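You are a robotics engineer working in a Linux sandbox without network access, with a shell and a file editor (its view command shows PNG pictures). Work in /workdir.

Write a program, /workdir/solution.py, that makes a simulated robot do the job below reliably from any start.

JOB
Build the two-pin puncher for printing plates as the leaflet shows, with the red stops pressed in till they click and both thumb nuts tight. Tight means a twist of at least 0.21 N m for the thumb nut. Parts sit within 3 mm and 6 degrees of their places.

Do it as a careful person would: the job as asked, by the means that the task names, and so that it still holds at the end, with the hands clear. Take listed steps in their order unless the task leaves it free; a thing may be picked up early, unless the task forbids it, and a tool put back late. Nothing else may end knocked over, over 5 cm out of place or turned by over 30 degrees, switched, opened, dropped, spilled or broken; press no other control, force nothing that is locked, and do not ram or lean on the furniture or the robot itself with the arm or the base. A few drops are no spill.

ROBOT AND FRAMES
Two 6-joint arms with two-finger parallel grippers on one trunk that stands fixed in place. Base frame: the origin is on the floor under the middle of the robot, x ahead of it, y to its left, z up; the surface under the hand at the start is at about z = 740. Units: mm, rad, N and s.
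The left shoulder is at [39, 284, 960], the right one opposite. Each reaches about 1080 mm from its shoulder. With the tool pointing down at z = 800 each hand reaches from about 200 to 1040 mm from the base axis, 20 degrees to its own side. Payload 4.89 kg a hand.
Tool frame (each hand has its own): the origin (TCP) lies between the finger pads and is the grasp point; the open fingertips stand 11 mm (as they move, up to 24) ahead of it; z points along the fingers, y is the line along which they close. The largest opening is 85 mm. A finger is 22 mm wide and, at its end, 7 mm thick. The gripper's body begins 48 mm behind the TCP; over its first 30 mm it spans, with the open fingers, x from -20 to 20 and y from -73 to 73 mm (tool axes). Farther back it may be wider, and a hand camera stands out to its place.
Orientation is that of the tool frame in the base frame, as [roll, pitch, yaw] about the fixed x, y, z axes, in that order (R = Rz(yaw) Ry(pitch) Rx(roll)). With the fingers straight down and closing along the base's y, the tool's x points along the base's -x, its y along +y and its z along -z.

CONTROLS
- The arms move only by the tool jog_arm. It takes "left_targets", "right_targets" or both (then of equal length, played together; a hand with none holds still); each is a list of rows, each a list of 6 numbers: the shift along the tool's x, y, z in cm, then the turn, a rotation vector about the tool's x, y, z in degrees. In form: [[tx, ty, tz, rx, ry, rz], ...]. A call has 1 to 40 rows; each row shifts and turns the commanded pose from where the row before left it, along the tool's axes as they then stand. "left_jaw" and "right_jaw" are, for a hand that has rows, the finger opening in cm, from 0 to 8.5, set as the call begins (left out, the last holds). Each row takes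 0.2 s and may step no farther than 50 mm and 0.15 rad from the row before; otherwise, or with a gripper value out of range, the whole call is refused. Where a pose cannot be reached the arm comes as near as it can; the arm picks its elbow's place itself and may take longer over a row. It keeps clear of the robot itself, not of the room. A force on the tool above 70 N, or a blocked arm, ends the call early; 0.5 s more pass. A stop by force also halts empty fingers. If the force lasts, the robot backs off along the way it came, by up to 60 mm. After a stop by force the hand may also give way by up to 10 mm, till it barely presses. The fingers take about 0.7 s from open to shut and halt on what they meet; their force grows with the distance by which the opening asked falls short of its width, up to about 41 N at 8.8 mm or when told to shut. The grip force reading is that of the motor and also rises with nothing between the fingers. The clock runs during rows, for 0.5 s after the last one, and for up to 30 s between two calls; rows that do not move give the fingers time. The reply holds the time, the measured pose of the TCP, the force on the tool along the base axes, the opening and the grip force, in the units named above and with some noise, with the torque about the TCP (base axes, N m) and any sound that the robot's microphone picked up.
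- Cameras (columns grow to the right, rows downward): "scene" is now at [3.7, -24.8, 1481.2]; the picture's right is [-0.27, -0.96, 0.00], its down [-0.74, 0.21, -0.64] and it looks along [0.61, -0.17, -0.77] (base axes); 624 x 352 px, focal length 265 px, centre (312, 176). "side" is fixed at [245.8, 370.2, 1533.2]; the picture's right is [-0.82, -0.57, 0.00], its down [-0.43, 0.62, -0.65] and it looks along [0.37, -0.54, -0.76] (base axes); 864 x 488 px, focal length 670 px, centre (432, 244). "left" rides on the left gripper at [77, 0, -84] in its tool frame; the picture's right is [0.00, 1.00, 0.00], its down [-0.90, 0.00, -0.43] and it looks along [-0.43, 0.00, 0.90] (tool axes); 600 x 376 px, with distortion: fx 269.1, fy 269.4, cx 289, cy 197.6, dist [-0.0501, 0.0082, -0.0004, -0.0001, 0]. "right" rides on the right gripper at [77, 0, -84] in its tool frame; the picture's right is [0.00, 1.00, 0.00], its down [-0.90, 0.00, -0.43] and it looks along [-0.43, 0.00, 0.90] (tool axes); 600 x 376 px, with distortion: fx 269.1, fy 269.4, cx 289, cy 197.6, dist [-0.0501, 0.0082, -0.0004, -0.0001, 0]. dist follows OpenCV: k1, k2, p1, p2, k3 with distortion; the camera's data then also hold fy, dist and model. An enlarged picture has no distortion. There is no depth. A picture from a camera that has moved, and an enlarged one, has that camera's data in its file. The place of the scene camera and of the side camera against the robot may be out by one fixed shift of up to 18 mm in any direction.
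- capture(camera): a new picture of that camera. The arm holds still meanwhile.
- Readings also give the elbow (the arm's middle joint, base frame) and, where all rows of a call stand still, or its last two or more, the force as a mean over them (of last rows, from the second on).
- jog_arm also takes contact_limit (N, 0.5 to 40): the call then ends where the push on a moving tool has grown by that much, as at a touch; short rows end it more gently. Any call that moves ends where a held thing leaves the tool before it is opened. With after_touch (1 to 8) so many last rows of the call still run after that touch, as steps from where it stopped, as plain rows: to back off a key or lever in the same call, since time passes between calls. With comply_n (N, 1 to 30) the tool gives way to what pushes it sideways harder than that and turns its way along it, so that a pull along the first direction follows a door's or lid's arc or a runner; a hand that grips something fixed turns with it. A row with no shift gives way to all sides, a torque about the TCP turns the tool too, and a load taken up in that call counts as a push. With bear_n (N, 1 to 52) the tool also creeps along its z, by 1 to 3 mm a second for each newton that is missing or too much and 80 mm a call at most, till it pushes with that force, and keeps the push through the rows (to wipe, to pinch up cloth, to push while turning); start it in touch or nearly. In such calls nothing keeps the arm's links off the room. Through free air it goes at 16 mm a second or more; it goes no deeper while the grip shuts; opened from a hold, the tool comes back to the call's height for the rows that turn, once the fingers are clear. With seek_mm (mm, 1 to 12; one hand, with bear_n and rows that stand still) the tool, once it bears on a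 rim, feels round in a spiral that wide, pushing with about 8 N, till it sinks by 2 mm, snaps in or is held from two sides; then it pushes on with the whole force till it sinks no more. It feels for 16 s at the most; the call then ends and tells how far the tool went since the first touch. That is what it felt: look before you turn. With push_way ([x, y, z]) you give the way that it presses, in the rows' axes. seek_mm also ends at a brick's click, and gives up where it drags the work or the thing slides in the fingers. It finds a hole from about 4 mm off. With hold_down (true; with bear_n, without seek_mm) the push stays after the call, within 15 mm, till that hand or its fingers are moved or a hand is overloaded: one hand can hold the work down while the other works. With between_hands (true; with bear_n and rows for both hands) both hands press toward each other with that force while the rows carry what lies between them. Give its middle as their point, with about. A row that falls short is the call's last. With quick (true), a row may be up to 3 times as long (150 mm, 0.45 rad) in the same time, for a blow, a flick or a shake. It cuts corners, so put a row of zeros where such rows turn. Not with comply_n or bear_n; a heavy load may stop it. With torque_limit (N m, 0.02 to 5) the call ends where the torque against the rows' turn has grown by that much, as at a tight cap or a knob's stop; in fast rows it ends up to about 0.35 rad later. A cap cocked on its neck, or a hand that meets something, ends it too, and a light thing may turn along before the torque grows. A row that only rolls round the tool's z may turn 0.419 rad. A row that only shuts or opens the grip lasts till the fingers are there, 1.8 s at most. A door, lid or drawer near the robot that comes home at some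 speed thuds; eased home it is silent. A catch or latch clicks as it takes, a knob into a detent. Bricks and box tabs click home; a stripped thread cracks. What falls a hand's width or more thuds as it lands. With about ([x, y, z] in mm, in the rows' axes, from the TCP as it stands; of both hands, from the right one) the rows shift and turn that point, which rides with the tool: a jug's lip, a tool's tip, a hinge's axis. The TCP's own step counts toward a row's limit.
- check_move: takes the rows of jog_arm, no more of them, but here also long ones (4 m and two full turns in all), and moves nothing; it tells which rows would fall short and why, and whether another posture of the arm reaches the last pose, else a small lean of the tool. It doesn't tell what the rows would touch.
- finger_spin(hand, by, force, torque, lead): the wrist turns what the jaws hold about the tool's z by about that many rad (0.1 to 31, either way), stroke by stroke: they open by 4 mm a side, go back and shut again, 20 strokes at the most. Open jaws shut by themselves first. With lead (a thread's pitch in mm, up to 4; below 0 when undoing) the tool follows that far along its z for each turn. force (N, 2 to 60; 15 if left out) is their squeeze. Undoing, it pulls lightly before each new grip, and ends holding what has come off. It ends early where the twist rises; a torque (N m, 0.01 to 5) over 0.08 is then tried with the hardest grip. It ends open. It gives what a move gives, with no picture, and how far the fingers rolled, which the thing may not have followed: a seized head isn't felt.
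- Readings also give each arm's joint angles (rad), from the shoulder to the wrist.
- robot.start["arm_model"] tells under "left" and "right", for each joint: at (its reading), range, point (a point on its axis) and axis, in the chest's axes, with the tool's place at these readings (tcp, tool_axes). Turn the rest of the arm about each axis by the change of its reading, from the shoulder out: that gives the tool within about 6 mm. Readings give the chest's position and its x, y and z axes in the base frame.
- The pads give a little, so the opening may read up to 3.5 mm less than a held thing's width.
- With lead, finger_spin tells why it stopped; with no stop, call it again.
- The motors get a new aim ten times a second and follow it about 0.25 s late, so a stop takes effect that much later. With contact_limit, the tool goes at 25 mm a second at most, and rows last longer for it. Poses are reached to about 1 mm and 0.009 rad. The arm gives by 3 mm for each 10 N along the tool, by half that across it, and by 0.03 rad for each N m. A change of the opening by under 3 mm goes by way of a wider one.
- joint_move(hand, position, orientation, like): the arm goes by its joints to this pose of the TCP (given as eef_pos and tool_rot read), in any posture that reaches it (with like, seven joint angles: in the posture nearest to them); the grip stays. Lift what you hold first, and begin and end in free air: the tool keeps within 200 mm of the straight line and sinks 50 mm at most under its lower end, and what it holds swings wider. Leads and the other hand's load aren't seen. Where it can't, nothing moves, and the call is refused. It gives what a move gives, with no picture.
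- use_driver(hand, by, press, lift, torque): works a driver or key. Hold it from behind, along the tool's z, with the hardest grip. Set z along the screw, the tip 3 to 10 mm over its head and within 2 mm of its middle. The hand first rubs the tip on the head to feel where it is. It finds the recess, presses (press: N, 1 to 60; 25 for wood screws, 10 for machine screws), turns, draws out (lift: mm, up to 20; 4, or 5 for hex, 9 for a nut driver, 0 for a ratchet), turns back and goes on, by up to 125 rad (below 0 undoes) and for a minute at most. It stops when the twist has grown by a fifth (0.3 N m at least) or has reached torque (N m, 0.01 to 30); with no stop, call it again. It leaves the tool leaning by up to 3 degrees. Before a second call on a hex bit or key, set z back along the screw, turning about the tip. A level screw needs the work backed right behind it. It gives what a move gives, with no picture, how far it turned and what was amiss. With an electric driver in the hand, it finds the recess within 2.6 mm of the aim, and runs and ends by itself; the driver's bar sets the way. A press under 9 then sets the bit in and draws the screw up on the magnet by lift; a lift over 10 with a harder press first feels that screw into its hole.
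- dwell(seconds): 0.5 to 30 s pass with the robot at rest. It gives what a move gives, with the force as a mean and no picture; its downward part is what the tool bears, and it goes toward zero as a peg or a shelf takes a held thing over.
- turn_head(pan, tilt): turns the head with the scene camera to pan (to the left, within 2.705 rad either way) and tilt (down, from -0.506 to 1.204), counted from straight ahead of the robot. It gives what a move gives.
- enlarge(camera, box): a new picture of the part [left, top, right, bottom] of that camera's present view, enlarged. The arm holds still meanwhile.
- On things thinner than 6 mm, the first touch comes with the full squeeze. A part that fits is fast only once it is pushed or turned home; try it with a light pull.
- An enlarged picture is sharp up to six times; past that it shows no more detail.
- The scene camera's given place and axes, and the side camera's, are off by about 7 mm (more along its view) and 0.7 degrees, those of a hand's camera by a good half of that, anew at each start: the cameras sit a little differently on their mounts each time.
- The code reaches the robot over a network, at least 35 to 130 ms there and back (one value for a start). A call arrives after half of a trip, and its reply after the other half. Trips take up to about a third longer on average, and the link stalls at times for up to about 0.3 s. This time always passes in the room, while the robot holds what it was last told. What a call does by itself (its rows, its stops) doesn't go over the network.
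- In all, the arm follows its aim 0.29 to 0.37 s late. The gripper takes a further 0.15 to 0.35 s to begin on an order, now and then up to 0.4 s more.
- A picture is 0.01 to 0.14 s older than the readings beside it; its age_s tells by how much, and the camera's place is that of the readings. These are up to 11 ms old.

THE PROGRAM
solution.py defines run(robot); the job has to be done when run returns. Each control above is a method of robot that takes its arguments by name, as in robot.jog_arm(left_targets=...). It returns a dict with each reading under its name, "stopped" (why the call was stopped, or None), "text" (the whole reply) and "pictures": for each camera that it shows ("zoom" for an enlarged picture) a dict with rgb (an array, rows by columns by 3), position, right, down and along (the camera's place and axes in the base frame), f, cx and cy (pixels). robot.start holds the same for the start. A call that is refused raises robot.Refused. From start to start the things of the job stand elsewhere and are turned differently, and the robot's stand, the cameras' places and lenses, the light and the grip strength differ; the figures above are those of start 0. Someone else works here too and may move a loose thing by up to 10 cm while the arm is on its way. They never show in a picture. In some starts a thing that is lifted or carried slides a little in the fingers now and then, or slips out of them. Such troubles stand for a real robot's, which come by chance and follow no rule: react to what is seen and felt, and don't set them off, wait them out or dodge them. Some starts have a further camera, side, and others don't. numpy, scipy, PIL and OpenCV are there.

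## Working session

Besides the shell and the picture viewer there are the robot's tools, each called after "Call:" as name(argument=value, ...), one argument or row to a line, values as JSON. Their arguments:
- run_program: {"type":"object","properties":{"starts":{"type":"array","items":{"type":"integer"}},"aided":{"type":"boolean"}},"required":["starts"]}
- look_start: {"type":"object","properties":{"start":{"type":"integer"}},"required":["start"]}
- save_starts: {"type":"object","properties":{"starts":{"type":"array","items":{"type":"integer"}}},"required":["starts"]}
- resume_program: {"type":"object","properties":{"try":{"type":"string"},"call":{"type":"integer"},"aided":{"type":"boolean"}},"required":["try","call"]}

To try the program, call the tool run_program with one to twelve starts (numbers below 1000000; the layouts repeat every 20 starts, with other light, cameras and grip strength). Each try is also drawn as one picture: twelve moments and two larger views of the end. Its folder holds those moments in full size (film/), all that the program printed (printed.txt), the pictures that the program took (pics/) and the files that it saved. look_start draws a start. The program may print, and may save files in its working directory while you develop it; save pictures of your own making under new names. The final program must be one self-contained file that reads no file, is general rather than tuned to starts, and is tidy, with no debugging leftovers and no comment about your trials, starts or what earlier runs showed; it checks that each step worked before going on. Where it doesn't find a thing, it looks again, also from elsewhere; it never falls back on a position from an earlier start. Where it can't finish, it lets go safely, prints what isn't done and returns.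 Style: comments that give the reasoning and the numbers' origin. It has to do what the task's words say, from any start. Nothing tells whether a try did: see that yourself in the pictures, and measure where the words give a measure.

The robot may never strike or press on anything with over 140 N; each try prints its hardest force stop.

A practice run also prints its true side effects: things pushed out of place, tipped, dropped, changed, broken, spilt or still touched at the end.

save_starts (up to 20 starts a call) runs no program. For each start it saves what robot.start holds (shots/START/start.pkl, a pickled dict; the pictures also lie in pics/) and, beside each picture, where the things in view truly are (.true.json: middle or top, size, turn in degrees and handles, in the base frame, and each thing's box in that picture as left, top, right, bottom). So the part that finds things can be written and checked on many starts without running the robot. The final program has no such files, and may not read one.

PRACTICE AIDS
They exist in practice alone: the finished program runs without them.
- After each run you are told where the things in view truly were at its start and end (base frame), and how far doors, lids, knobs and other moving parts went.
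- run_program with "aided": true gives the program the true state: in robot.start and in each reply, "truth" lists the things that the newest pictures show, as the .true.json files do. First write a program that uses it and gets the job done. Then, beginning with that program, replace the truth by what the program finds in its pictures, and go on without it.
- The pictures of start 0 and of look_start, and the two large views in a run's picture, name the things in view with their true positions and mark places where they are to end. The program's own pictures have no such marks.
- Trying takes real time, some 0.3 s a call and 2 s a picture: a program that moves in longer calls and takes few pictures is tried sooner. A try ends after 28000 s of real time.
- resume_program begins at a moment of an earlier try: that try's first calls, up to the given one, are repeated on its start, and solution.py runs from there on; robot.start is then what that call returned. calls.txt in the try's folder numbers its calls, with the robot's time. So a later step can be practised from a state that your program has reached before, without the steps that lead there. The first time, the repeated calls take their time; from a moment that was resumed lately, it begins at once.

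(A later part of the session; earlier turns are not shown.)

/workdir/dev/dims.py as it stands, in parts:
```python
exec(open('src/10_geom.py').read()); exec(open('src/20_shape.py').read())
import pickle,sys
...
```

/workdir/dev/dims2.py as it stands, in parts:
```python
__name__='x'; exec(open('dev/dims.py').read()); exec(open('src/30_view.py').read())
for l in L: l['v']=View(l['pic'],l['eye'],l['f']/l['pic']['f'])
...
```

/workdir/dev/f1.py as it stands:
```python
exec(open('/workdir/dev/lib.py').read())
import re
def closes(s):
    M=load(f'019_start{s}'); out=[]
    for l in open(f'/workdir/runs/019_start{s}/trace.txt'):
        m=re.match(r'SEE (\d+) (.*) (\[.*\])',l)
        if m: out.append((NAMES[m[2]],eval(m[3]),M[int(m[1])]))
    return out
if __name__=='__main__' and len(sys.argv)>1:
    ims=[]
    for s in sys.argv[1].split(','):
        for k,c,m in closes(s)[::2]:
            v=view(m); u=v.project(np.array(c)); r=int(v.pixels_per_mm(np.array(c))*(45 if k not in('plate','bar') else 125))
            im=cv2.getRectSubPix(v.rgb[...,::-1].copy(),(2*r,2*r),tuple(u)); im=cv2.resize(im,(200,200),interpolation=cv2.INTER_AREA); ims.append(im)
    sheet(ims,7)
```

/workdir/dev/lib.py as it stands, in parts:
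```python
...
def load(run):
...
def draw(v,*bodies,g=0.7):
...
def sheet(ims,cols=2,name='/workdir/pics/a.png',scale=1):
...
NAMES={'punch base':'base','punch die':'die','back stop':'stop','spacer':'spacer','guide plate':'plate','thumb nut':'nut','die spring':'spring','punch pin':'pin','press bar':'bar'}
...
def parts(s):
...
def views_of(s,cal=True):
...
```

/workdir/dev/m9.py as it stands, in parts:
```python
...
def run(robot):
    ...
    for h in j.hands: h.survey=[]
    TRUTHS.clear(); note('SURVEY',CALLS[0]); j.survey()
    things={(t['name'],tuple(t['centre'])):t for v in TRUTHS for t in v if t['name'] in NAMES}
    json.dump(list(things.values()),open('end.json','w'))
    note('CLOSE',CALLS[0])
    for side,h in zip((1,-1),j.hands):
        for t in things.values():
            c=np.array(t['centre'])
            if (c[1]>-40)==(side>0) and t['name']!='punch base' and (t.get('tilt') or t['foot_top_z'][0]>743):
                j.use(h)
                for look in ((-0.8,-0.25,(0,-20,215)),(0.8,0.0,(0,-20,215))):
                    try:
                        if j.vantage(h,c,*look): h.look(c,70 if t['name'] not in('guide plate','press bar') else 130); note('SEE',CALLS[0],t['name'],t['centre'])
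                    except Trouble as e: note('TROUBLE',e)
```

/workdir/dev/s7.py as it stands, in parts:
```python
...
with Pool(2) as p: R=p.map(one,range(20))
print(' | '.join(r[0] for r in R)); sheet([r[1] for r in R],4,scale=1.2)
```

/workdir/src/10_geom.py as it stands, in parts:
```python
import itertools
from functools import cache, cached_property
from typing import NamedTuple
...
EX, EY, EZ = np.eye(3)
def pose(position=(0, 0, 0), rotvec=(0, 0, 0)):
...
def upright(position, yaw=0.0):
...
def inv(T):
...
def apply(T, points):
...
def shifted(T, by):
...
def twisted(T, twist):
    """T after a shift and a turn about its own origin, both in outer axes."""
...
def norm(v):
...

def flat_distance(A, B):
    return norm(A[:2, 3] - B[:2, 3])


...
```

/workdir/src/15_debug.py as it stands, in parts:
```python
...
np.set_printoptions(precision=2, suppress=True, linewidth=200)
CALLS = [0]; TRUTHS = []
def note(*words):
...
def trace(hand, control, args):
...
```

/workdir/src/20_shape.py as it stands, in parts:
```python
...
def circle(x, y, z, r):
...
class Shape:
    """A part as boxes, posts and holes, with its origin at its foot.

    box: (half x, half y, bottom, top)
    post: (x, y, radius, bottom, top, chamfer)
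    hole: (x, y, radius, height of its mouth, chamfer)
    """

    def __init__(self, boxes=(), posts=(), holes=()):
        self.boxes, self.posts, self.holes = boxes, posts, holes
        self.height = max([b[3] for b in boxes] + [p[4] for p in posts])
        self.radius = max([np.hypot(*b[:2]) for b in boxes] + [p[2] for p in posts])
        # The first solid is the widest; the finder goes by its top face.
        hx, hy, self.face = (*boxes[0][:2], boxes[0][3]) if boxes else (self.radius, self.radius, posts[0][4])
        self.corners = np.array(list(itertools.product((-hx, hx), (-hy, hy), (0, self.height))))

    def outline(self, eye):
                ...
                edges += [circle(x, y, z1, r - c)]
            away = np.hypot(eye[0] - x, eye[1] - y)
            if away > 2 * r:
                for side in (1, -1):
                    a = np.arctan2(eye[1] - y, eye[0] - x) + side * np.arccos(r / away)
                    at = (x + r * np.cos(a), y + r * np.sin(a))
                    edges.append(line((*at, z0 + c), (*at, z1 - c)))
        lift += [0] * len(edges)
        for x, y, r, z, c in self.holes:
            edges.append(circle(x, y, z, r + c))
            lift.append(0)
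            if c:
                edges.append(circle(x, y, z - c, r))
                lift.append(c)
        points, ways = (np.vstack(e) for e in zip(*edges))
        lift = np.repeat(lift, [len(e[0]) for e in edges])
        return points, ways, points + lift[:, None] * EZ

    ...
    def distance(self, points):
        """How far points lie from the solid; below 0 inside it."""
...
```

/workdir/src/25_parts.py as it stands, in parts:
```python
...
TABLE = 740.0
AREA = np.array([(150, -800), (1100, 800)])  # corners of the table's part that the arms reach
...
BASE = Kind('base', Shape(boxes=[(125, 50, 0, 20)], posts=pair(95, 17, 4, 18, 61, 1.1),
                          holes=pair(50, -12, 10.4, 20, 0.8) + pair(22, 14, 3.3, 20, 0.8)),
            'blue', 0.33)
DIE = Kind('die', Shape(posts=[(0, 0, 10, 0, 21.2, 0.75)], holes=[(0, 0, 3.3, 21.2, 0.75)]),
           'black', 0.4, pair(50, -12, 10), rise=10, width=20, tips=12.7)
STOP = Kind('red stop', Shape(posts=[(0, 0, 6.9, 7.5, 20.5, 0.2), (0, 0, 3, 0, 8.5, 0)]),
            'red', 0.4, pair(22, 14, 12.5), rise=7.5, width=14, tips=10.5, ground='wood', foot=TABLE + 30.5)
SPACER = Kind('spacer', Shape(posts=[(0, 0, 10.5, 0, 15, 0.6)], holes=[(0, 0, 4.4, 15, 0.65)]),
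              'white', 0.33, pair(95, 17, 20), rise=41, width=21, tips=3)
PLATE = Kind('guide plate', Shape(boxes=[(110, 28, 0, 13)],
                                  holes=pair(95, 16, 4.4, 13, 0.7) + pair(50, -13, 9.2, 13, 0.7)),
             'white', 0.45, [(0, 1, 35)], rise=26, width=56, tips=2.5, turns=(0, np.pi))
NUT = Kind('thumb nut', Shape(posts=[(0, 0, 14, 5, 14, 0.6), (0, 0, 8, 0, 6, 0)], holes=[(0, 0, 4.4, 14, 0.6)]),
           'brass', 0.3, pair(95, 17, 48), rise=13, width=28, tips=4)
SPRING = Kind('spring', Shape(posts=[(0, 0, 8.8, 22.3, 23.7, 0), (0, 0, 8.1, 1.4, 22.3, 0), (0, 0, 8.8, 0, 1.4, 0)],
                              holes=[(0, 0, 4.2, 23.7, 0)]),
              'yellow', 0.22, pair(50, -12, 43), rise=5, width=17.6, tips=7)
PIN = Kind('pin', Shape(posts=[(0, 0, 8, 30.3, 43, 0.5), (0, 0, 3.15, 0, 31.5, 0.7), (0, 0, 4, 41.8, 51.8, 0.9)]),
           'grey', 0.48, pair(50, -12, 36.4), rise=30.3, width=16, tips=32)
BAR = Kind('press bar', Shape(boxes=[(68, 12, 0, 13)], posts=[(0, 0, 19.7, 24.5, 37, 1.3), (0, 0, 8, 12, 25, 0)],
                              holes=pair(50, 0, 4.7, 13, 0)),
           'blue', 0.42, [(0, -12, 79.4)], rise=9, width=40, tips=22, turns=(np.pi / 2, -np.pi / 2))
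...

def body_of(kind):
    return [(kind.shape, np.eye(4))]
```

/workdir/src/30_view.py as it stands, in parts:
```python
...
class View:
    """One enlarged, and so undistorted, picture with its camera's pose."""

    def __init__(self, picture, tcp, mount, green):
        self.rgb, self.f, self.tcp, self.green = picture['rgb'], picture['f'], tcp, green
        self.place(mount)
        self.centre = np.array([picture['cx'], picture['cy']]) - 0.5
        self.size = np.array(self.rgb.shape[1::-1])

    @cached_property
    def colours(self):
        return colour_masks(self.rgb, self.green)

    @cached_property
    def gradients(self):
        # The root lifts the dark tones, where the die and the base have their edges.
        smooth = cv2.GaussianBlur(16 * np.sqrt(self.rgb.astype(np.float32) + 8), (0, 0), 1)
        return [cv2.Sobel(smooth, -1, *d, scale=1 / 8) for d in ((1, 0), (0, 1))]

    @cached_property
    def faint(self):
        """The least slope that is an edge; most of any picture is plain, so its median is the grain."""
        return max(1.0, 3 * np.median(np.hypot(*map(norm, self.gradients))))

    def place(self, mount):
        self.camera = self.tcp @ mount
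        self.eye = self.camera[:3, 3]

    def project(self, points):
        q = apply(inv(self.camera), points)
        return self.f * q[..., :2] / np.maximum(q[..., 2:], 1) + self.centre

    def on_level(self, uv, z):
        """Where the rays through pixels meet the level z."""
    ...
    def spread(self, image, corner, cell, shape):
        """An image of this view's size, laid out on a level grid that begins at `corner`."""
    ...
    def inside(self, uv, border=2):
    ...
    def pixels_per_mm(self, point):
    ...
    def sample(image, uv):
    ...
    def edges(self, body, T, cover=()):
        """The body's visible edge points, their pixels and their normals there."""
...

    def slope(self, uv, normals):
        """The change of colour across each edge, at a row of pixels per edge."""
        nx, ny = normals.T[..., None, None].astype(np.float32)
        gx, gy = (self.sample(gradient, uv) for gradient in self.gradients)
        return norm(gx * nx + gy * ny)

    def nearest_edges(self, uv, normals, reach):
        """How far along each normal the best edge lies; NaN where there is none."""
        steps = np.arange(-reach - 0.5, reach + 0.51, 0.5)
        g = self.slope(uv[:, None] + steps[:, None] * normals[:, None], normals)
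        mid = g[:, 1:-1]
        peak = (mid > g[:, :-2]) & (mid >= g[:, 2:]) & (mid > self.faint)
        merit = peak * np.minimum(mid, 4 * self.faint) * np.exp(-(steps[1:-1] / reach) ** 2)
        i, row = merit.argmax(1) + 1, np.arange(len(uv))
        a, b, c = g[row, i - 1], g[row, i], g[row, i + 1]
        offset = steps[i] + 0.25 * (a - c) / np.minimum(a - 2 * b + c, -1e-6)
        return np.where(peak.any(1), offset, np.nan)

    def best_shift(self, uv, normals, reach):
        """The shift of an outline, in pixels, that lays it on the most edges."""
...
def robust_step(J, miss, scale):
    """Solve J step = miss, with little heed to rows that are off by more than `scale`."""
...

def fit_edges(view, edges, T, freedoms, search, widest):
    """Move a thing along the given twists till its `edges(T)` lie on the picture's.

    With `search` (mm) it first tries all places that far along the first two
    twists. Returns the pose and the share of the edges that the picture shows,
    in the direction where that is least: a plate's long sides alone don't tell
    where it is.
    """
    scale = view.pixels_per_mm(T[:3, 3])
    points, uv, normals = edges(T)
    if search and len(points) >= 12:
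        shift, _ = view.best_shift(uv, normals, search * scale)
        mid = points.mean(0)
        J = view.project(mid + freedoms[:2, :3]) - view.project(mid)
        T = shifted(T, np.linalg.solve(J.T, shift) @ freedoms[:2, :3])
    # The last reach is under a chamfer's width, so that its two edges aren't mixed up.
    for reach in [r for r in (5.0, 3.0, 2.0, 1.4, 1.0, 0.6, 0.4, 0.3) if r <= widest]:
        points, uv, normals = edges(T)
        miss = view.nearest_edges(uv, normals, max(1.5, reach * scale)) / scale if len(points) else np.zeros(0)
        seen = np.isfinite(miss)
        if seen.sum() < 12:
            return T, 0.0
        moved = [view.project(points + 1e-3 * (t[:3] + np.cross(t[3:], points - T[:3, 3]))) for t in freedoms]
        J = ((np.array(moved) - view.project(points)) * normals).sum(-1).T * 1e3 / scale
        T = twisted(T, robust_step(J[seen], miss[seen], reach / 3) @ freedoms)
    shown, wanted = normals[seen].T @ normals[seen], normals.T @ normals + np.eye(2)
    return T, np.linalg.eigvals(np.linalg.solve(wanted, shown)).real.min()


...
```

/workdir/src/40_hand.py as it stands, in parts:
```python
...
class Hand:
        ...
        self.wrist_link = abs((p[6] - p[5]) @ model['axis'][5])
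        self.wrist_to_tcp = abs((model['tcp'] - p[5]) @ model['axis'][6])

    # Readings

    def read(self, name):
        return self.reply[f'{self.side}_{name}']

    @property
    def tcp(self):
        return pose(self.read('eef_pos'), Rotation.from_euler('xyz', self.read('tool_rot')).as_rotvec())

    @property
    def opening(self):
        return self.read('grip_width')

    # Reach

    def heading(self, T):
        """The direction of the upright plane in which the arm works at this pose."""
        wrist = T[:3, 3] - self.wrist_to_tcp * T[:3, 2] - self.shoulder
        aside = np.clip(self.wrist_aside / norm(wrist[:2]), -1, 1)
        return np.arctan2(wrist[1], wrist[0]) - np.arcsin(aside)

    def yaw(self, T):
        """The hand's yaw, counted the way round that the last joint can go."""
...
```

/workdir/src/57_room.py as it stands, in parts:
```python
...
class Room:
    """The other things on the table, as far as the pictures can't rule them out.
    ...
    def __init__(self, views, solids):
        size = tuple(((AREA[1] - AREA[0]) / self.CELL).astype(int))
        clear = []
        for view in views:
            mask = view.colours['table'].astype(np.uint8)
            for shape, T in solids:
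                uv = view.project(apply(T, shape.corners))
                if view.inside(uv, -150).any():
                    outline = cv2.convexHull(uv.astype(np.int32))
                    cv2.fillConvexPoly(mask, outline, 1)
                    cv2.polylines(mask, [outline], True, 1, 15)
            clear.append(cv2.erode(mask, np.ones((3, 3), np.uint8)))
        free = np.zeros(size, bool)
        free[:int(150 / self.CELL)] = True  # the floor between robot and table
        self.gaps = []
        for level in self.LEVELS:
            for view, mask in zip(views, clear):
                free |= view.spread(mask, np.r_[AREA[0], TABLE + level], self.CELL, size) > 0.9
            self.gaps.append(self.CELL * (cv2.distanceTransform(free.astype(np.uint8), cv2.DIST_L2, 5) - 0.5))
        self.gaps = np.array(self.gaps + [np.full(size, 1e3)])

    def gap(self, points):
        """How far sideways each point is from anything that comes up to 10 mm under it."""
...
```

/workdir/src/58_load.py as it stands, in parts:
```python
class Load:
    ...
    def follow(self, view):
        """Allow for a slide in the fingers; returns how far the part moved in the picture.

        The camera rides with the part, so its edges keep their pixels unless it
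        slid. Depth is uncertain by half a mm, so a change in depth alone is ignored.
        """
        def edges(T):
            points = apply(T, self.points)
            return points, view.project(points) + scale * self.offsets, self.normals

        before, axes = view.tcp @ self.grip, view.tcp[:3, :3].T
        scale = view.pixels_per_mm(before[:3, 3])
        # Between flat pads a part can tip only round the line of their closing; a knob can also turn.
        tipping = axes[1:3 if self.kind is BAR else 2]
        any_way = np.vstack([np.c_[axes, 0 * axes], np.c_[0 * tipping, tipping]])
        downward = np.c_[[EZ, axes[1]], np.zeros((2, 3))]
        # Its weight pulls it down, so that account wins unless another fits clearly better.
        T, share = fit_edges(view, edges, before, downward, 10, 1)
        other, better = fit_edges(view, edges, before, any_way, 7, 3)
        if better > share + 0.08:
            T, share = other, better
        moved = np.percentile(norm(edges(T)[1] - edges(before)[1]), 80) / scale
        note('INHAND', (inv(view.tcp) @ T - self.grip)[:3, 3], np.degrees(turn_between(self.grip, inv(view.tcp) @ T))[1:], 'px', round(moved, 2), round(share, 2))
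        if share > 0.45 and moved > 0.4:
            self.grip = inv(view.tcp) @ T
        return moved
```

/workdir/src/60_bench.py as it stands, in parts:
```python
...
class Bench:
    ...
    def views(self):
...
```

View /workdir/pics/a.png

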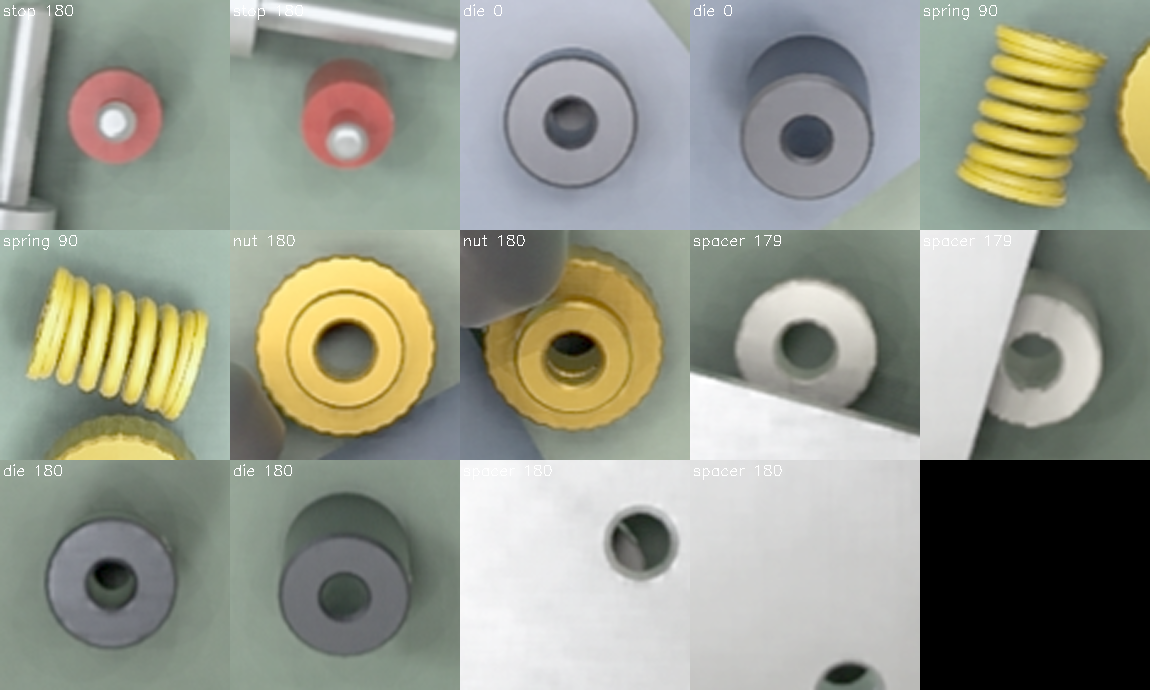

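```bash
cd /workdir && python3 - <<'E'
def sub(f,a,b):
    s=open(f).read(); assert a in s,(f,a); open(f,'w').write(s.replace(a,b,1))
f='src/20_shape.py'
sub(f,'''    hole: (x, y, radius, height of its mouth, chamfer)
    """
''','''    hole: (x, y, radius, height of its mouth, chamfer)
    The first post, or else the box, is what the fingers hold.
    """
''')
sub(f,'''        # The first solid is the widest; the finder goes by its top face.
        hx, hy, self.face = (*boxes[0][:2], boxes[0][3]) if boxes else (self.radius, self.radius, posts[0][4])
        self.corners = np.array(list(itertools.product((-hx, hx), (-hy, hy), (0, self.height))))
''','''        self.waist = EZ * np.mean(posts[0][3:5] if posts else boxes[0][2:])
        # `face` is the height of the widest top face; `core` are points well inside the part.
        if boxes:
            hx, hy, bottom, self.face = boxes[0]
            self.core = grid(hx * np.linspace(-0.9, 0.9, 8), (-hy / 2, hy / 2), [(bottom + self.face) / 2])
        else:
            hx = hy = self.radius
            self.face = max(p[4] for p in posts if p[2] == self.radius)
            self.core = circle(*self.waist, 0.65 * self.radius)[0][::2]
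        self.corners = grid((-hx, hx), (-hy, hy), (0, self.height))
        self.hulls = [grid((-a, a), (-b, b), ends) for a, b, *ends in boxes]
        self.hulls += [np.vstack([circle(x, y, z, r)[0] for z in ends]) for x, y, r, *ends, _ in posts]

    def lowest(self, T):
        return apply(T, np.vstack(self.hulls))[:, 2].min()

    def resting(self, T, spot):
        """The pose, turned like T, with the waist over `spot` and the lowest point level with it."""
        return shifted(T, spot - np.r_[apply(T, self.waist)[:2], self.lowest(T)])
''')
sub(f,'''        for x, y, r, z, c in self.holes:
            edges.append(circle(x, y, z, r + c))
            lift.append(0)
            if c:
                edges.append(circle(x, y, z - c, r))
                lift.append(c)
''','''        for x, y, r, z, c in self.holes:
            mouth, inward = (z, -c) if eye[2] > 0 else (0, c)
            edges.append(circle(x, y, mouth, r + c))
            lift.append(0)
            if c:
                edges.append(circle(x, y, mouth + inward, r))
                lift.append(-inward)
''')
sub('src/10_geom.py','''def flat_distance(''','''def grid(*axes):
    return np.array(list(itertools.product(*axes)), float)


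def tilt_of(T):
    return np.arccos(np.clip(T[2, 2], -1, 1))


def flat_distance(''')
f='src/25_parts.py'
sub(f,"posts=[(0, 0, 8.8, 22.3, 23.7, 0), (0, 0, 8.1, 1.4, 22.3, 0), (0, 0, 8.8, 0, 1.4, 0)]","posts=[(0, 0, 8.1, 1.4, 22.3, 0), (0, 0, 8.8, 22.3, 23.7, 0), (0, 0, 8.8, 0, 1.4, 0)]")
sub(f,"\n\ndef body_of","EITHER_END_UP = [DIE, SPACER, SPRING]\n\n\ndef body_of")
# several views in one fit
f='src/30_view.py'
s=open(f).read(); i=s.index('def fit_edges(')
s=s[:i]+'''def fit_edges(views, edges, T, freedoms, search, widest):
    """Move a thing along the given twists till its `edges(view, T)` lie on the pictures'.

    With `search` (mm) it first tries all places that far along the first two
    twists. Returns the pose and the share of the edges that the pictures show,
    in the direction where that is least: a plate's long sides alone don't tell
    where it is.
    """
    def match(view, reach):
        scale = view.pixels_per_mm(T[:3, 3])
        points, uv, normals = edges(view, T)
        moved = [view.project(points + 1e-3 * (t[:3] + np.cross(t[3:], points - T[:3, 3]))) for t in freedoms]
        J = ((np.array(moved) - view.project(points)) * normals).sum(-1).T * 1e3
        return J / scale, view.nearest_edges(uv, normals, max(1.5, reach * scale)) / scale, normals

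    points, uv, normals = edges(views[0], T)
    if search and len(points) >= 12:
        shift, _ = views[0].best_shift(uv, normals, search * views[0].pixels_per_mm(T[:3, 3]))
        mid = points.mean(0)
        J = views[0].project(mid + freedoms[:2, :3]) - views[0].project(mid)
        T = shifted(T, np.linalg.solve(J.T, shift) @ freedoms[:2, :3])
    # The last reach is under a chamfer's width, so that its two edges aren't mixed up.
    for reach in [r for r in (8.0, 5.0, 3.0, 2.0, 1.4, 1.0, 0.6, 0.4, 0.3) if r <= widest]:
        J, miss, normals = (np.concatenate(a) for a in zip(*(match(view, reach) for view in views)))
        seen = np.isfinite(miss)
        if seen.sum() < 12:
            return T, 0.0
        T = twisted(T, robust_step(J[seen], miss[seen], reach / 3) @ freedoms)
    shown, wanted = normals[seen].T @ normals[seen], normals.T @ normals + np.eye(2)
    return T, np.linalg.eigvals(np.linalg.solve(wanted, shown)).real.min()


def fit(view, body, T, freedoms, search=0.0, cover=()):
    """Fit a body that the `cover` solids may hide; a long one may be turned by 2 degrees."""
    widest = 5 if body[0][0].boxes else 2
    return fit_edges([view], lambda v, S: v.edges(body, S, cover), T, freedoms, search, widest)
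'''
s=s.replace('''        """How far along each normal the best edge lies; NaN where there is none."""
''','''        """How far along each normal the best edge lies; NaN where there is none."""
        if not len(uv):
            return np.zeros(0)
''')
open(f,'w').write(s)
f='src/58_load.py'
sub(f,"def edges(T):","def edges(view, T):")
sub(f,"fit_edges(view, edges, before, downward","fit_edges([view], edges, before, downward")
sub(f,"fit_edges(view, edges, before, any_way","fit_edges([view], edges, before, any_way")
sub(f,"edges(T)[1] - edges(before)[1]","edges(view, T)[1] - edges(view, before)[1]")
E
cat > src/56_fallen.py <<'E'

def postures(kind):
    """Ways that a part may lie, close enough together for a fit to get from one to any other."""
    if kind is PLATE:
        ways = [(yaw, 0) for yaw in range(0, 360, 5)]
    elif kind is BAR:  # on its side it rests on the knob's rim, tilted by 73 degrees
        ways = [(yaw, tilt) for yaw in range(0, 180, 6) for tilt in (-73, 0, 73)]
    else:
        ways = [(yaw, tilt) for tilt, step in ((0, 360), (25, 60), (55, 30), (90, 15), (135, 45), (180, 360))
                for yaw in range(0, 360, step) if tilt <= 90 or kind not in EITHER_END_UP]
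    return [upright((0, 0, 0), yaw) @ pose(rotvec=tilt * EX) for yaw, tilt in np.radians(ways)]


def tint_of(kind):
    """The colour that a part keeps from all sides and in the hand's shadow."""
    return {'black': 'grey', 'white': 'grey', 'yellow': 'brass'}.get(kind.colour, kind.colour)


def posture(views, kind, spot, levels, solids):
    """How a part lies near `spot`, on one of the levels, by two close views; None if it isn't there.

    Each posture is slid over blurred copies of the views, and the best few are
    fitted freely to the sharp ones. An edge that shows speaks for a pose and one
    that doesn't against it, so a nut's collar tells which way up it is. The edges
    of the known `solids` count for nothing.
    """
    shape, body = kind.shape, body_of(kind)
    blurred = [view.reduced(0.8 / view.pixels_per_mm(spot)) for view in views]
    strange = {view: view.away_from_edges(solids) for view in views + blurred}
    tints = {view: view.colours[tint_of(kind)].astype(np.float32) for view in views + blurred}
    shifts = grid(*2 * [np.arange(-21, 22, 1.5)], [0])

    def slid(T):
        merit, waist = 0, apply(T, shape.waist)
        for view in blurred:
            _, uv, normals = view.edges(body, T)
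            if len(uv) < 12:
                return -np.inf, T
            every = len(uv) // 80 + 1
            by = view.project(waist + shifts) - view.project(waist)
            uv = uv[::every, None] + by
            g = view.slope(uv, normals[::every])
            tint = view.sample(tints[view], view.project(apply(T, shape.core))[:, None] + by).mean(0)
            merit += every * (view.sample(strange[view], uv) * (g / (g + 3 * view.faint) * (1 + tint) - 0.6)).sum(0)
        return merit.max(), shifted(T, shifts[merit.argmax()])

    def fitted(T):
        for widest in (8 if shape.boxes else 2, 1):
            T, share = fit_edges(views, lambda view, S: view.edges(body, S, solids), T, np.eye(6), 0, widest)
        evidence, tint = 0, 0
        for view in views:
            _, uv, normals = view.edges(body, T, solids)
            if len(uv):
                shown = np.isfinite(view.nearest_edges(uv, normals, 0.4 * view.pixels_per_mm(spot)))
                evidence += (view.sample(strange[view], uv) * (2 * shown - 1)).sum()
            tint += view.sample(tints[view], view.project(apply(T, shape.core))).mean() / len(views)
        DBG.append((round(evidence), round(share, 2), round(tint, 2), round(np.degrees(tilt_of(T))), np.round(apply(T, shape.height / 2 * EZ)), round(shape.lowest(T) - TABLE, 1)))
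        return evidence * (share > 0.45 and tint > 0.3 and shape.lowest(T) > TABLE - 2.5), T

    tried = [slid(shape.resting(R, (*spot[:2], z))) for R in postures(kind) for z in levels]
    best = sorted(tried, key=lambda found: -found[0])[:8]
    evidence, T = max((fitted(T) for _, T in best), key=lambda found: found[0])
    return T if evidence > 30 else None
E
python3 - <<'E'
def sub(f,a,b):
    s=open(f).read(); assert a in s,(f,a); open(f,'w').write(s.replace(a,b,1))
f='/workdir/src/30_view.py'
sub(f,'''    def place(self, mount):
        self.camera = self.tcp @ mount
        self.eye = self.camera[:3, 3]
''','''    def place(self, mount):
        self.mount, self.camera = mount, self.tcp @ mount
        self.eye = self.camera[:3, 3]

    def reduced(self, by):
        cx, cy = by * (self.centre + 0.5)
        rgb = cv2.resize(self.rgb, None, fx=by, fy=by, interpolation=cv2.INTER_AREA)
        return View({'rgb': rgb, 'f': by * self.f, 'cx': cx, 'cy': cy}, self.tcp, self.mount, self.green)
''')
sub(f,'''    def slope(self, uv, normals):''','''    def away_from_edges(self, solids):
        """An image that is 0 within 0.8 mm of the solids' edges and 1 elsewhere."""
        image = np.ones(self.rgb.shape[:2], np.float32)
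        for shape, T in solids:
            if self.inside(self.project(T[:3, 3]), -self.size).all():
                scale = self.pixels_per_mm(T[:3, 3])
                _, uv, normals = self.edges([(shape, np.eye(4))], T, [s for s in solids if s[1] is not T])
                along = (2 if shape.boxes else 0.6) * scale * normals[:, ::-1] * (1, -1)
                strokes = np.round(np.stack([uv - along, uv + along], 1)).astype(np.int32)
                cv2.polylines(image, list(strokes), False, 0, int(np.ceil(1.6 * scale)))
        return image

    def slope(self, uv, normals):''')
sub('/workdir/src/15_debug.py','CALLS = [0];','DBG = []; CALLS = [0];')
E
cat > dev/f2.py <<'E'
exec(open('/workdir/dev/f1.py').read().split("if __name__")[0])
import time
from multiprocessing import Pool
KN={'base':BASE,'plate':PLATE,'bar':BAR,'stop':STOP,'die':DIE,'spring':SPRING,'spacer':SPACER,'nut':NUT,'pin':PIN}
def cases(s):
    C=closes(s); E=json.load(open(f'/workdir/runs/019_start{s}/end.json')); out=[]
    for t in E:
        ms=[m for k,c,m in C if c==t['centre']]
        if len(ms)==2: out.append((s,t,ms,E))
    return out
def one(a):
    s,t,ms,E=a; kind=KN[NAMES[t['name']]]; V=[view(m) for m in ms]; c=np.array(t['centre']); rng=np.random.default_rng(int(abs(c.sum())))
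    solids=[(KN[NAMES[o['name']]].shape,upright((*o['centre'][:2],o['foot_top_z'][0]),np.radians(o['yaw']))) for o in E if o is not t and o['tilt']==0]
    if len(sys.argv)>2: kind=KN[sys.argv[2]]
    top=max([740]+[T[2,3]+sh.height for sh,T in solids if sh.distance(apply(inv(T),[(*c[:2],T[2,3]+5)]))[0]<kind.shape.radius])
    DBG.clear(); t0=time.time(); T=posture(V,kind,c+np.r_[rng.uniform(-10,10,2),0],np.arange(740,top+6,10),solids)
    D=sorted(DBG,key=lambda d:-d[0]); txt=f"{s} {NAMES[t['name']]} {t['tilt']}@{t['foot_top_z'][0]-740:.0f} {time.time()-t0:.0f}s "
    if T is None: return txt+f'NONE {D[0][:4]}',None
    e=norm(apply(T,kind.shape.height/2*EZ)-c); tl=np.degrees(tilt_of(T)); dt=abs(tl-t['tilt'])
    if kind in EITHER_END_UP: dt=min(dt,abs(180-tl-t['tilt']))
    other=[d[0] for d in D if abs(d[3]-tl)>20 or norm(d[4]-apply(T,kind.shape.height/2*EZ))>4]
    bad=e>2.5 or dt>5
    return txt+f"{'BAD' if bad else 'ok'} e{e:.1f} dt{dt:.0f} ev{D[0][0]}/{other[:1]} sh{D[0][1]} ti{D[0][2]:.2f}", draw(V[0],(body_of(kind),T)) if bad else None
cv2.setNumThreads(1)
A=[c for s in (0,2,3,9,10,16) for c in cases(s) if len(sys.argv)<2 or sys.argv[1]=='all' or NAMES[c[1]['name']] in sys.argv[1]]
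with Pool(2) as p: R=p.map(one,A,1)
print(re.sub(r'np\.float\d+\(([^)]*)\)',r'\1','\n'.join(r[0] for r in R)))
ims=[r[1] for r in R if r[1] is not None]
if ims: sheet(ims,3,scale=.75)
E
time python3 dev/f2.py
```

```text
0 die 0@20 7s ok e2.0 dt0 ev305/[-16] sh0.87 ti0.92
0 pin 91@-1 5s ok e1.6 dt0 ev209/[-78] sh0.75 ti0.93
0 die 90@-4 4s NONE (12, 0.63, 0.88, 97)
0 spacer 0@20 9s BAD e2.5 dt0 ev151/[] sh0.77 ti1.00
0 spring 90@-4 4s ok e1.8 dt1 ev277/[40] sh0.86 ti1.00
0 pin 91@-2 5s ok e1.1 dt0 ev199/[-72] sh0.79 ti0.91
0 stop 180@0 3s ok e2.0 dt1 ev175/[175] sh0.91 ti0.85
0 nut 0@20 11s ok e1.1 dt1 ev224/[-43] sh0.87 ti1.00
0 stop 91@-3 3s ok e1.2 dt0 ev152/[32] sh0.83 ti1.00
2 die 90@-3 3s NONE (-6, 0.51, 1.0, 93)
2 spring 90@-3 3s ok e1.8 dt3 ev339/[7] sh0.78 ti1.00
2 pin 91@-3 4s ok e1.0 dt0 ev92/[-35] sh0.73 ti0.91
2 die 90@-4 3s ok e0.4 dt0 ev242/[-53] sh0.83 ti0.58
2 pin 90@-3 4s ok e0.3 dt1 ev80/[-16] sh0.69 ti0.86
2 bar 0@20 20s ok e1.2 dt1 ev246/[] sh0.94 ti0.69
2 stop 91@-3 3s ok e0.6 dt0 ev213/[172] sh0.89 ti1.00
2 nut 180@0 4s BAD e1.6 dt167 ev90/[-28] sh0.7 ti0.71
2 stop 180@0 3s ok e2.0 dt2 ev214/[81] sh0.94 ti1.00
3 plate 9@0 19s ok e0.8 dt0 ev311/[-637] sh0.98 ti1.00
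3 die 90@0 3s ok e0.7 dt4 ev194/[39] sh0.86 ti1.00
3 pin 91@-4 4s ok e0.9 dt3 ev107/[-50] sh0.69 ti0.90
3 pin 81@14 11s NONE (-62, 0.42, 0.9, 97)
3 bar 73@-8 20s ok e1.4 dt0 ev419/[] sh0.93 ti0.90
3 stop 91@-3 3s ok e1.9 dt0 ev181/[26] sh0.91 ti1.00
3 nut 180@0 4s BAD e2.4 dt154 ev123/[55] sh0.73 ti0.96
3 stop 91@-3 3s ok e2.0 dt0 ev177/[54] sh0.8 ti1.00
3 nut 0@20 11s ok e0.5 dt1 ev232/[] sh0.85 ti1.00
9 spring 0@20 9s ok e1.7 dt0 ev77/[1] sh0.62 ti0.54
9 pin 91@-3 4s ok e0.5 dt1 ev255/[-16] sh0.89 ti0.92
9 spring 0@20 10s ok e2.5 dt0 ev287/[91] sh0.92 ti0.91
9 pin 91@-3 4s ok e0.7 dt1 ev213/[-32] sh0.76 ti0.74
9 bar 73@-8 21s BAD e3.3 dt0 ev263/[] sh0.82 ti1.00
9 stop 91@41 9s ok e0.9 dt1 ev169/[64] sh0.94 ti1.00
10 plate 4@14 13s ok e0.7 dt1 ev476/[-364] sh0.97 ti0.93
10 die 0@20 7s NONE (-9, 0.67, 0.76, 94)
10 spacer 179@0 3s ok e0.9 dt3 ev71/[-32] sh0.66 ti0.93
10 spring 1@0 3s NONE (-108, 0.4, 0.38, 29)
10 pin 91@-3 3s ok e0.6 dt1 ev198/[-97] sh0.76 ti0.78
10 die 180@0 3s ok e0.3 dt1 ev298/[135] sh0.91 ti0.91
10 spacer 180@0 4s NONE (-141, 0.25, 0.95, 93)
10 spring 0@20 9s ok e0.3 dt1 ev274/[-26] sh0.94 ti0.90
10 stop 0@20 10s ok e1.2 dt0 ev190/[97] sh0.98 ti1.00
10 nut 0@20 9s ok e0.5 dt3 ev209/[] sh0.88 ti1.00
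10 stop 91@-3 3s ok e0.4 dt1 ev128/[70] sh0.92 ti0.77
10 nut 180@0 3s NONE (-6, 0.66, 0.0, 104)
16 plate 4@0 18s ok e0.8 dt1 ev384/[-492] sh0.9 ti1.00
16 die 90@0 2s ok e0.4 dt4 ev166/[27] sh0.84 ti0.94
16 spacer 90@-3 3s ok e0.7 dt1 ev188/[-74] sh0.84 ti0.92
16 pin 91@-1 4s ok e0.6 dt0 ev277/[-32] sh0.88 ti0.82
16 die 0@20 9s ok e1.2 dt1 ev262/[53] sh0.9 ti0.92
16 spring 0@13 6s ok e0.7 dt0 ev214/[81] sh0.9 ti0.44
16 pin 90@-3 3s NONE (-162, 0.26, 0.94, 136)
16 stop 180@0 2s ok e0.9 dt0 ev156/[-7] sh0.82 ti0.77
16 nut 180@0 3s ok e0.8 dt3 ev193/[191] sh0.82 ti1.00
16 stop 91@-1 2s ok e0.5 dt0 ev141/[33] sh0.82 ti1.00
real	3m1.317s
user	5m54.988s
sys	0m1.571s
```

```bash
cd /workdir && python3 - <<'E'
s=open('dev/f2.py').read()
s=s.replace("if T is None: return txt+f'NONE {D[0][:4]}',None","if T is None: return txt+f'NONE {D[0][:4]}',pic(V,kind,D[0][6],c)")
s=s.replace("draw(V[0],(body_of(kind),T)) if bad","pic(V,kind,T,c) if bad").replace("bad=e>2.5","bad=e>3.4")
s=s.replace("def one(a):","""def pic(V,kind,T,c):
    out=[]
    for v in V:
        u=v.project(c); r=int(v.pixels_per_mm(c)*max(22,kind.shape.radius*1.2,kind.shape.height*.6)); k=110/r
        im=cv2.resize(cv2.getRectSubPix(v.rgb[...,::-1].copy(),(2*r,2*r),tuple(u)),(220,220)); im=(255*(im/255)**.7).astype(np.uint8)
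        for p in v.edges(body_of(kind),T)[1]: cv2.circle(im,tuple(np.round((p-u)*k+109.5).astype(int).tolist()),0,(0,0,255))
        out.append(im)
    return np.hstack(out)
def one(a):""").replace("sheet(ims,3,scale=.75)","sheet(ims,3)")
s=s.replace("with Pool(2)","if os.environ.get('ONLY'): A=[a for a in A if f\"{a[0]}{NAMES[a[1]['name']]}{a[1]['tilt']}\" in os.environ['ONLY'].split()]\nwith Pool(2)")
s=s.replace("'\\n'.join(r[0] for r in R)","' | '.join(r[0] for r in R)")
open('dev/f2.py','w').write(s)
s=open('src/56_fallen.py').read().replace("round(shape.lowest(T) - TABLE, 1)))","round(shape.lowest(T) - TABLE, 1), T))"); open('src/56_fallen.py','w').write(s)
E
ONLY="0die90 2die90 2nut180 3pin81 3nut180 10die0 10spring1 10nut180 16pin90" python3 dev/f2.py | cut -c1-700
```

```text
0 die 90@-4 2s NONE (12, 0.63, 0.88, 97) | 2 die 90@-3 2s NONE (-6, 0.51, 1.0, 93) | 2 die 90@-4 3s ok e0.4 dt0 ev242/[-53] sh0.83 ti0.58 | 2 nut 180@0 3s BAD e1.6 dt167 ev90/[-28] sh0.7 ti0.71 | 3 pin 81@14 9s NONE (-62, 0.42, 0.9, 97) | 3 nut 180@0 4s BAD e2.4 dt154 ev123/[55] sh0.73 ti0.96 | 10 die 0@20 6s NONE (-9, 0.67, 0.76, 94) | 10 spring 1@0 3s NONE (-108, 0.4, 0.38, 29) | 10 nut 180@0 3s NONE (-6, 0.66, 0.0, 104) | 16 pin 90@-3 3s NONE (-162, 0.26, 0.94, 136)
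```

View /workdir/pics/a.png

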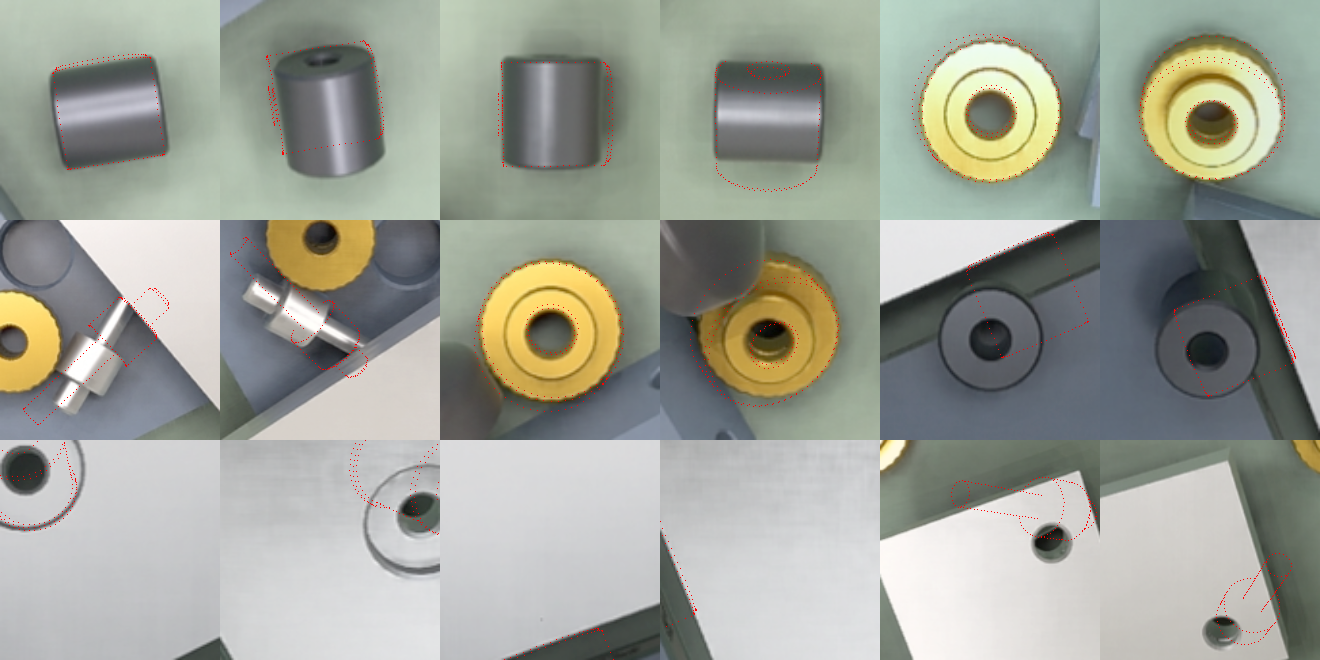

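```bash
cd /workdir && python3 - <<'E'
def sub(f,a,b):
    s=open(f).read(); assert a in s,(f,a); open(f,'w').write(s.replace(a,b,1))
f='src/56_fallen.py'
sub(f,'''            g = view.slope(uv, normals[::every])
''','''            normals = normals[::every]
            g = np.maximum(view.slope(uv, normals) - view.slope(uv, normals[:, ::-1] * (1, -1)), 0)
''')
sub(f,'''            merit += every * (view.sample(strange[view], uv) * (g / (g + 3 * view.faint) * (1 + tint) - 0.6)).sum(0)
''','''            votes = view.sample(strange[view], uv) * (g / (g + 3 * view.faint) * (1 + tint) - 0.6)
            votes = every * votes.sum(0).reshape(29, 29)
            # The views may disagree by a step, as the level is not exact.
            merit += (cv2.dilate(votes, None) + 0.1 * votes).ravel()
''')
sub(f,"[:8]","[:16]")
E
ONLY="0die90 2die90 2nut180 3pin81 3nut180 10die0 16nut180 9spring0 2pin91" python3 dev/f2.py | cut -c1-900
```

```text
0 die 90@-4 4s ok e0.6 dt0 ev176/[-12] sh0.85 ti0.96 | 2 die 90@-3 4s ok e0.8 dt2 ev115/[-24] sh0.86 ti0.90 | 2 pin 91@-3 5s ok e0.6 dt0 ev184/[-1] sh0.79 ti0.88 | 2 die 90@-4 4s ok e0.4 dt0 ev242/[-28] sh0.83 ti0.58 | 2 nut 180@0 6s ok e1.2 dt3 ev200/[90] sh0.88 ti0.71 | 3 pin 81@14 14s NONE (0, 0.0, 0.86, 90) | 3 nut 180@0 6s ok e1.1 dt1 ev133/[123] sh0.79 ti0.94 | 9 spring 0@20 11s ok e1.6 dt0 ev69/[21] sh0.62 ti0.54 | 9 spring 0@20 11s ok e2.5 dt0 ev287/[91] sh0.92 ti0.91 | 10 die 0@20 8s BAD e9.7 dt89 ev31/[11] sh0.52 ti0.94 | 16 nut 180@0 5s ok e0.8 dt3 ev193/[191] sh0.82 ti1.00
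```

```bash
cd /workdir && python3 - <<'E'
def sub(f,a,b):
    s=open(f).read(); assert a in s,(f,a); open(f,'w').write(s.replace(a,b,1))
f='src/30_view.py'
s=open(f).read(); i=s.index('    def away_from_edges'); j=s.index('    def slope(')
s=s[:i]+'''    def away_from_edges(self, solids, by):
        """An image that is 0 within `by` mm of the solids' edges and 1 elsewhere."""
        image = np.ones(self.rgb.shape[:2], np.float32)
        for shape, T in solids:
            if self.inside(self.project(T[:3, 3]), -self.size).all():
                scale = self.pixels_per_mm(T[:3, 3])
                _, uv, normals = self.edges([(shape, np.eye(4))], T, [s for s in solids if s[1] is not T])
                along = (2 if shape.boxes else 0.6) * scale * normals[:, ::-1] * (1, -1)
                strokes = np.round(np.stack([uv - along, uv + along], 1)).astype(np.int32)
                cv2.polylines(image, list(strokes), False, 0, int(np.ceil(2 * by * scale)))
        return image

    def silhouette(self, hulls, grown):
        """A mask of what convex clouds of points cover, and `grown` mm more."""
        mask = np.zeros(self.rgb.shape[:2], np.uint8)
        for hull in hulls:
            uv = self.project(hull)
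            if self.inside(uv, -150).any():
                outline = cv2.convexHull(np.round(uv).astype(np.int32))
                cv2.fillConvexPoly(mask, outline, 1)
                cv2.polylines(mask, [outline], True, 1, int(np.clip(2 * grown * self.pixels_per_mm(hull[0]), 1, 50)))
        return mask > 0

'''+s[j:]
open(f,'w').write(s)
f='src/56_fallen.py'
sub(f,"view.away_from_edges(solids)","view.away_from_edges(solids, 0.8)")
sub(f,'''def posture(views''','''def strays(views, kind, solids, room):
    """Spots where a part of this kind may have fallen, the likeliest first.

    Table, base and plate are plain, so edges that nothing known accounts for
    give a part away, the more so with its colour between them.
    """
    cell = 4.0
    size = tuple(np.ceil((AREA[1] - AREA[0]) / cell).astype(int))
    # Threads, coils, glints and the insides of holes have edges of their own.
    busy = [apply(T, hull) for shape, T in solids
            for hull in shape.hulls[len(shape.boxes):] + [circle(x, y, z, r)[0] for x, y, r, z, _ in shape.holes]]
    layers = []
    for view in views:
        blur = 5 * view.pixels_per_mm(view.on_level(view.size / 2, TABLE))
        open_to_view = ~view.silhouette(busy, 3)
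        edges = (view.steepness() > max(2 * view.faint, 5)) * view.away_from_edges(solids, 3) * open_to_view
        edges = np.minimum(cv2.GaussianBlur(edges, (0, 0), blur), 0.25) * 4
        tint = cv2.GaussianBlur(np.float32(view.colours[tint_of(kind)] * open_to_view), (0, 0), blur)
        layers.append(np.dstack([edges, tint, np.ones_like(tint)]))
    best, heights = np.zeros(size), np.zeros(size)
    for z in TABLE + np.arange(10, 70, 10):
        edges, tint, count = cv2.split(sum(view.spread(layer, np.r_[AREA[0], z], cell, size)
                                           for view, layer in zip(views, layers)))
        score = edges * (tint + 0.05 * count) / np.maximum(count, 2) ** 2
        heights[score > best] = z
        best = np.maximum(best, score)
    spots = np.dstack([*(AREA[0, :, None, None] + cell * np.indices(size)), heights])
    best *= room.gap(spots.reshape(-1, 3) * (1, 1, 0)).reshape(size) > 0
    found = []
    while best.max() > 0.04 and len(found) < 60:
        at = np.unravel_index(best.argmax(), size)
        found.append(np.r_[spots[at], best.max()])
        cv2.circle(best, (int(at[1]), int(at[0])), 6, 0, -1)
    return found


def posture(views''')
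f='src/30_view.py'
sub(f,'''    @cached_property
    def gradients(self):
        # The root lifts the dark tones, where the die and the base have their edges.
        smooth = cv2.GaussianBlur(16 * np.sqrt(self.rgb.astype(np.float32) + 8), (0, 0), 1)
        return [cv2.Sobel(smooth, -1, *d, scale=1 / 8) for d in ((1, 0), (0, 1))]
''','''    @property
    @lru_cache(4)  # they are large, so only the last few views keep theirs
    def gradients(self):
        # The root lifts the dark tones, where the die and the base have their edges.
        smooth = cv2.GaussianBlur(16 * np.sqrt(self.rgb.astype(np.float32) + 8), (0, 0), 1)
        return [cv2.Sobel(smooth, -1, *d, scale=1 / 8) for d in ((1, 0), (0, 1))]

    def steepness(self):
        return np.hypot(*map(norm, self.gradients))
''')
sub(f,"np.median(np.hypot(*map(norm, self.gradients)))","np.median(self.steepness())")
sub('src/10_geom.py','import cache, cached_property','import cached_property, lru_cache')
sub('src/57_room.py','@cache\n','@lru_cache\n')
sub('src/56_fallen.py','    shape, body = kind.shape, body_of(kind)\n','    shape, body = kind.shape, body_of(kind)\n')
f='src/57_room.py'
s=open(f).read(); i=s.index('        clear = []'); j=s.index('        free = np.zeros')
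s=s[:i]+'''        known = [apply(T, shape.corners) for shape, T in solids]
        clear = [cv2.erode(np.uint8(view.colours['table'] | view.silhouette(known, 5)), None) for view in views]
'''+s[j:]
open(f,'w').write(s)
E
cat > dev/f3.py <<'E'
exec(open('/workdir/dev/f1.py').read().split("if __name__")[0])
import time
from multiprocessing import Pool
KN={'base':BASE,'plate':PLATE,'bar':BAR,'stop':STOP,'die':DIE,'spring':SPRING,'spacer':SPACER,'nut':NUT,'pin':PIN}
def one(s):
    M=load(f'019_start{s}'); tr=open(f'/workdir/runs/019_start{s}/trace.txt').read()
    a,b=(int(re.search(k+r' (\d+)',tr)[1]) for k in('SURVEY','CLOSE')); V=[view(M[k]) for k in sorted(M) if a<k<=b]
    E=json.load(open(f'/workdir/runs/019_start{s}/end.json'))
    room=Room(views_of(s),[(KN[k].shape,T) for k,T in parts(s)])
    unk=[o for o in E if o['tilt'] or o['foot_top_z'][0]>742]
    solids=[(KN[NAMES[o['name']]].shape,upright((*o['centre'][:2],o['foot_top_z'][0]),np.radians(o['yaw']))) for o in E if o not in unk]
    txt=f'{s}'
    for k in sorted({NAMES[o['name']] for o in unk}):
        t=time.time(); F=np.array(strays(V,KN[k],solids,room)).reshape(-1,4)
        hit=[max([f[3] for f in F if norm(f[:2]-o['centre'][:2])<20+o['size'][0]*.4*(k in'plate bar')],default=0) for o in unk if NAMES[o['name']]==k]
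        false=[f for f in F if all(norm(f[:2]-o['centre'][:2])>20+max(o['size'])/2 for o in unk)]
        txt+=f' {k}{np.round(hit,2).tolist()} F{[(*np.round(f[:2]).astype(int).tolist(),round(float(f[3]),2)) for f in false[:2]]}'
    return txt+f' {time.time()-t:.0f}s'
cv2.setNumThreads(1)
with Pool(2) as p: print('\n'.join(p.map(one,(0,2,3,9,10,16),1)))
E
python3 dev/f3.py
```

```text
0 die[0.7, 0.85] F[(866, 108, 1.04), (866, 76, 1.04)] nut[0.74] F[(866, 112, 0.96), (866, -120, 0.88)] pin[0.75, 0.81] F[(866, 108, 1.04), (866, 76, 1.04)] spacer[1.0] F[(866, 108, 1.04), (866, 76, 1.04)] spring[0.93] F[(866, 112, 0.96), (866, -120, 0.88)] stop[0.55, 0.56] F[(658, 280, 0.39), (694, 280, 0.32)] 2s
2 bar[1.04] F[(802, -108, 0.47), (794, -200, 0.43)] die[0.87, 0.81] F[(1030, -20, 1.05), (994, -240, 1.05)] nut[0.81] F[(882, 392, 0.79), (802, -80, 0.74)] pin[0.59, 0.79] F[(1030, -20, 1.05), (994, -240, 1.05)] spring[0.86] F[(882, 392, 0.79), (802, -80, 0.74)] stop[0.66, 0.52] F[(658, 280, 0.38), (694, 280, 0.29)] 2s
3 bar[1.02] F[(574, -100, 0.5), (874, -116, 0.42)] die[0.85] F[(870, 104, 1.01), (870, 148, 1.01)] nut[0.98, 0.94] F[(870, 148, 0.93), (870, 56, 0.91)] pin[0.77, 0.89] F[(870, 104, 1.01), (870, 148, 1.01)] plate[1.05] F[(870, 104, 1.01), (870, 148, 1.01)] stop[0.69, 0.76] F[(742, 332, 0.28), (694, 332, 0.24)] 2s
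9 bar[0.86] F[(630, -28, 0.34), (582, -152, 0.29)] die[0.89] F[(862, 52, 1.04), (858, 412, 0.99)] pin[0.74, 0.71] F[(862, 52, 1.04), (858, 412, 0.99)] spring[0.63, 0.7] F[(862, 56, 0.88), (862, 384, 0.87)] stop[0.63, 0.78] F[(630, 232, 0.32), (666, 232, 0.32)] 2s
10 die[0.94, 0.74] F[(1010, -240, 1.05), (810, 48, 1.05)] nut[0.4, 0.72] F[(878, 392, 0.82), (1014, -228, 0.76)] pin[0.0, 0.72] F[(1010, -240, 1.05), (810, 48, 1.05)] plate[1.05] F[(1010, -240, 1.05), (810, 48, 1.05)] spacer[0.96, 1.0] F[(1010, -240, 1.05), (810, 48, 1.05)] spring[0.93, 0.94] F[(878, 392, 0.82), (1014, -228, 0.76)] stop[0.75, 0.68] F[(658, 280, 0.35), (702, 280, 0.35)] 1s
16 die[0.84, 0.0] F[(1014, -12, 1.05), (818, 32, 1.04)] nut[0.94] F[(886, 392, 0.8), (910, 396, 0.73)] pin[0.75, 0.0] F[(1014, -12, 1.05), (818, 32, 1.04)] plate[1.05] F[(1014, -12, 1.05), (818, 32, 1.04)] spacer[0.93] F[(1014, -12, 1.05), (818, 32, 1.04)] spring[0.68] F[(886, 392, 0.8), (910, 396, 0.73)] stop[0.5, 0.63] F[(650, 280, 0.34), (694, 280, 0.26)] 1s
```

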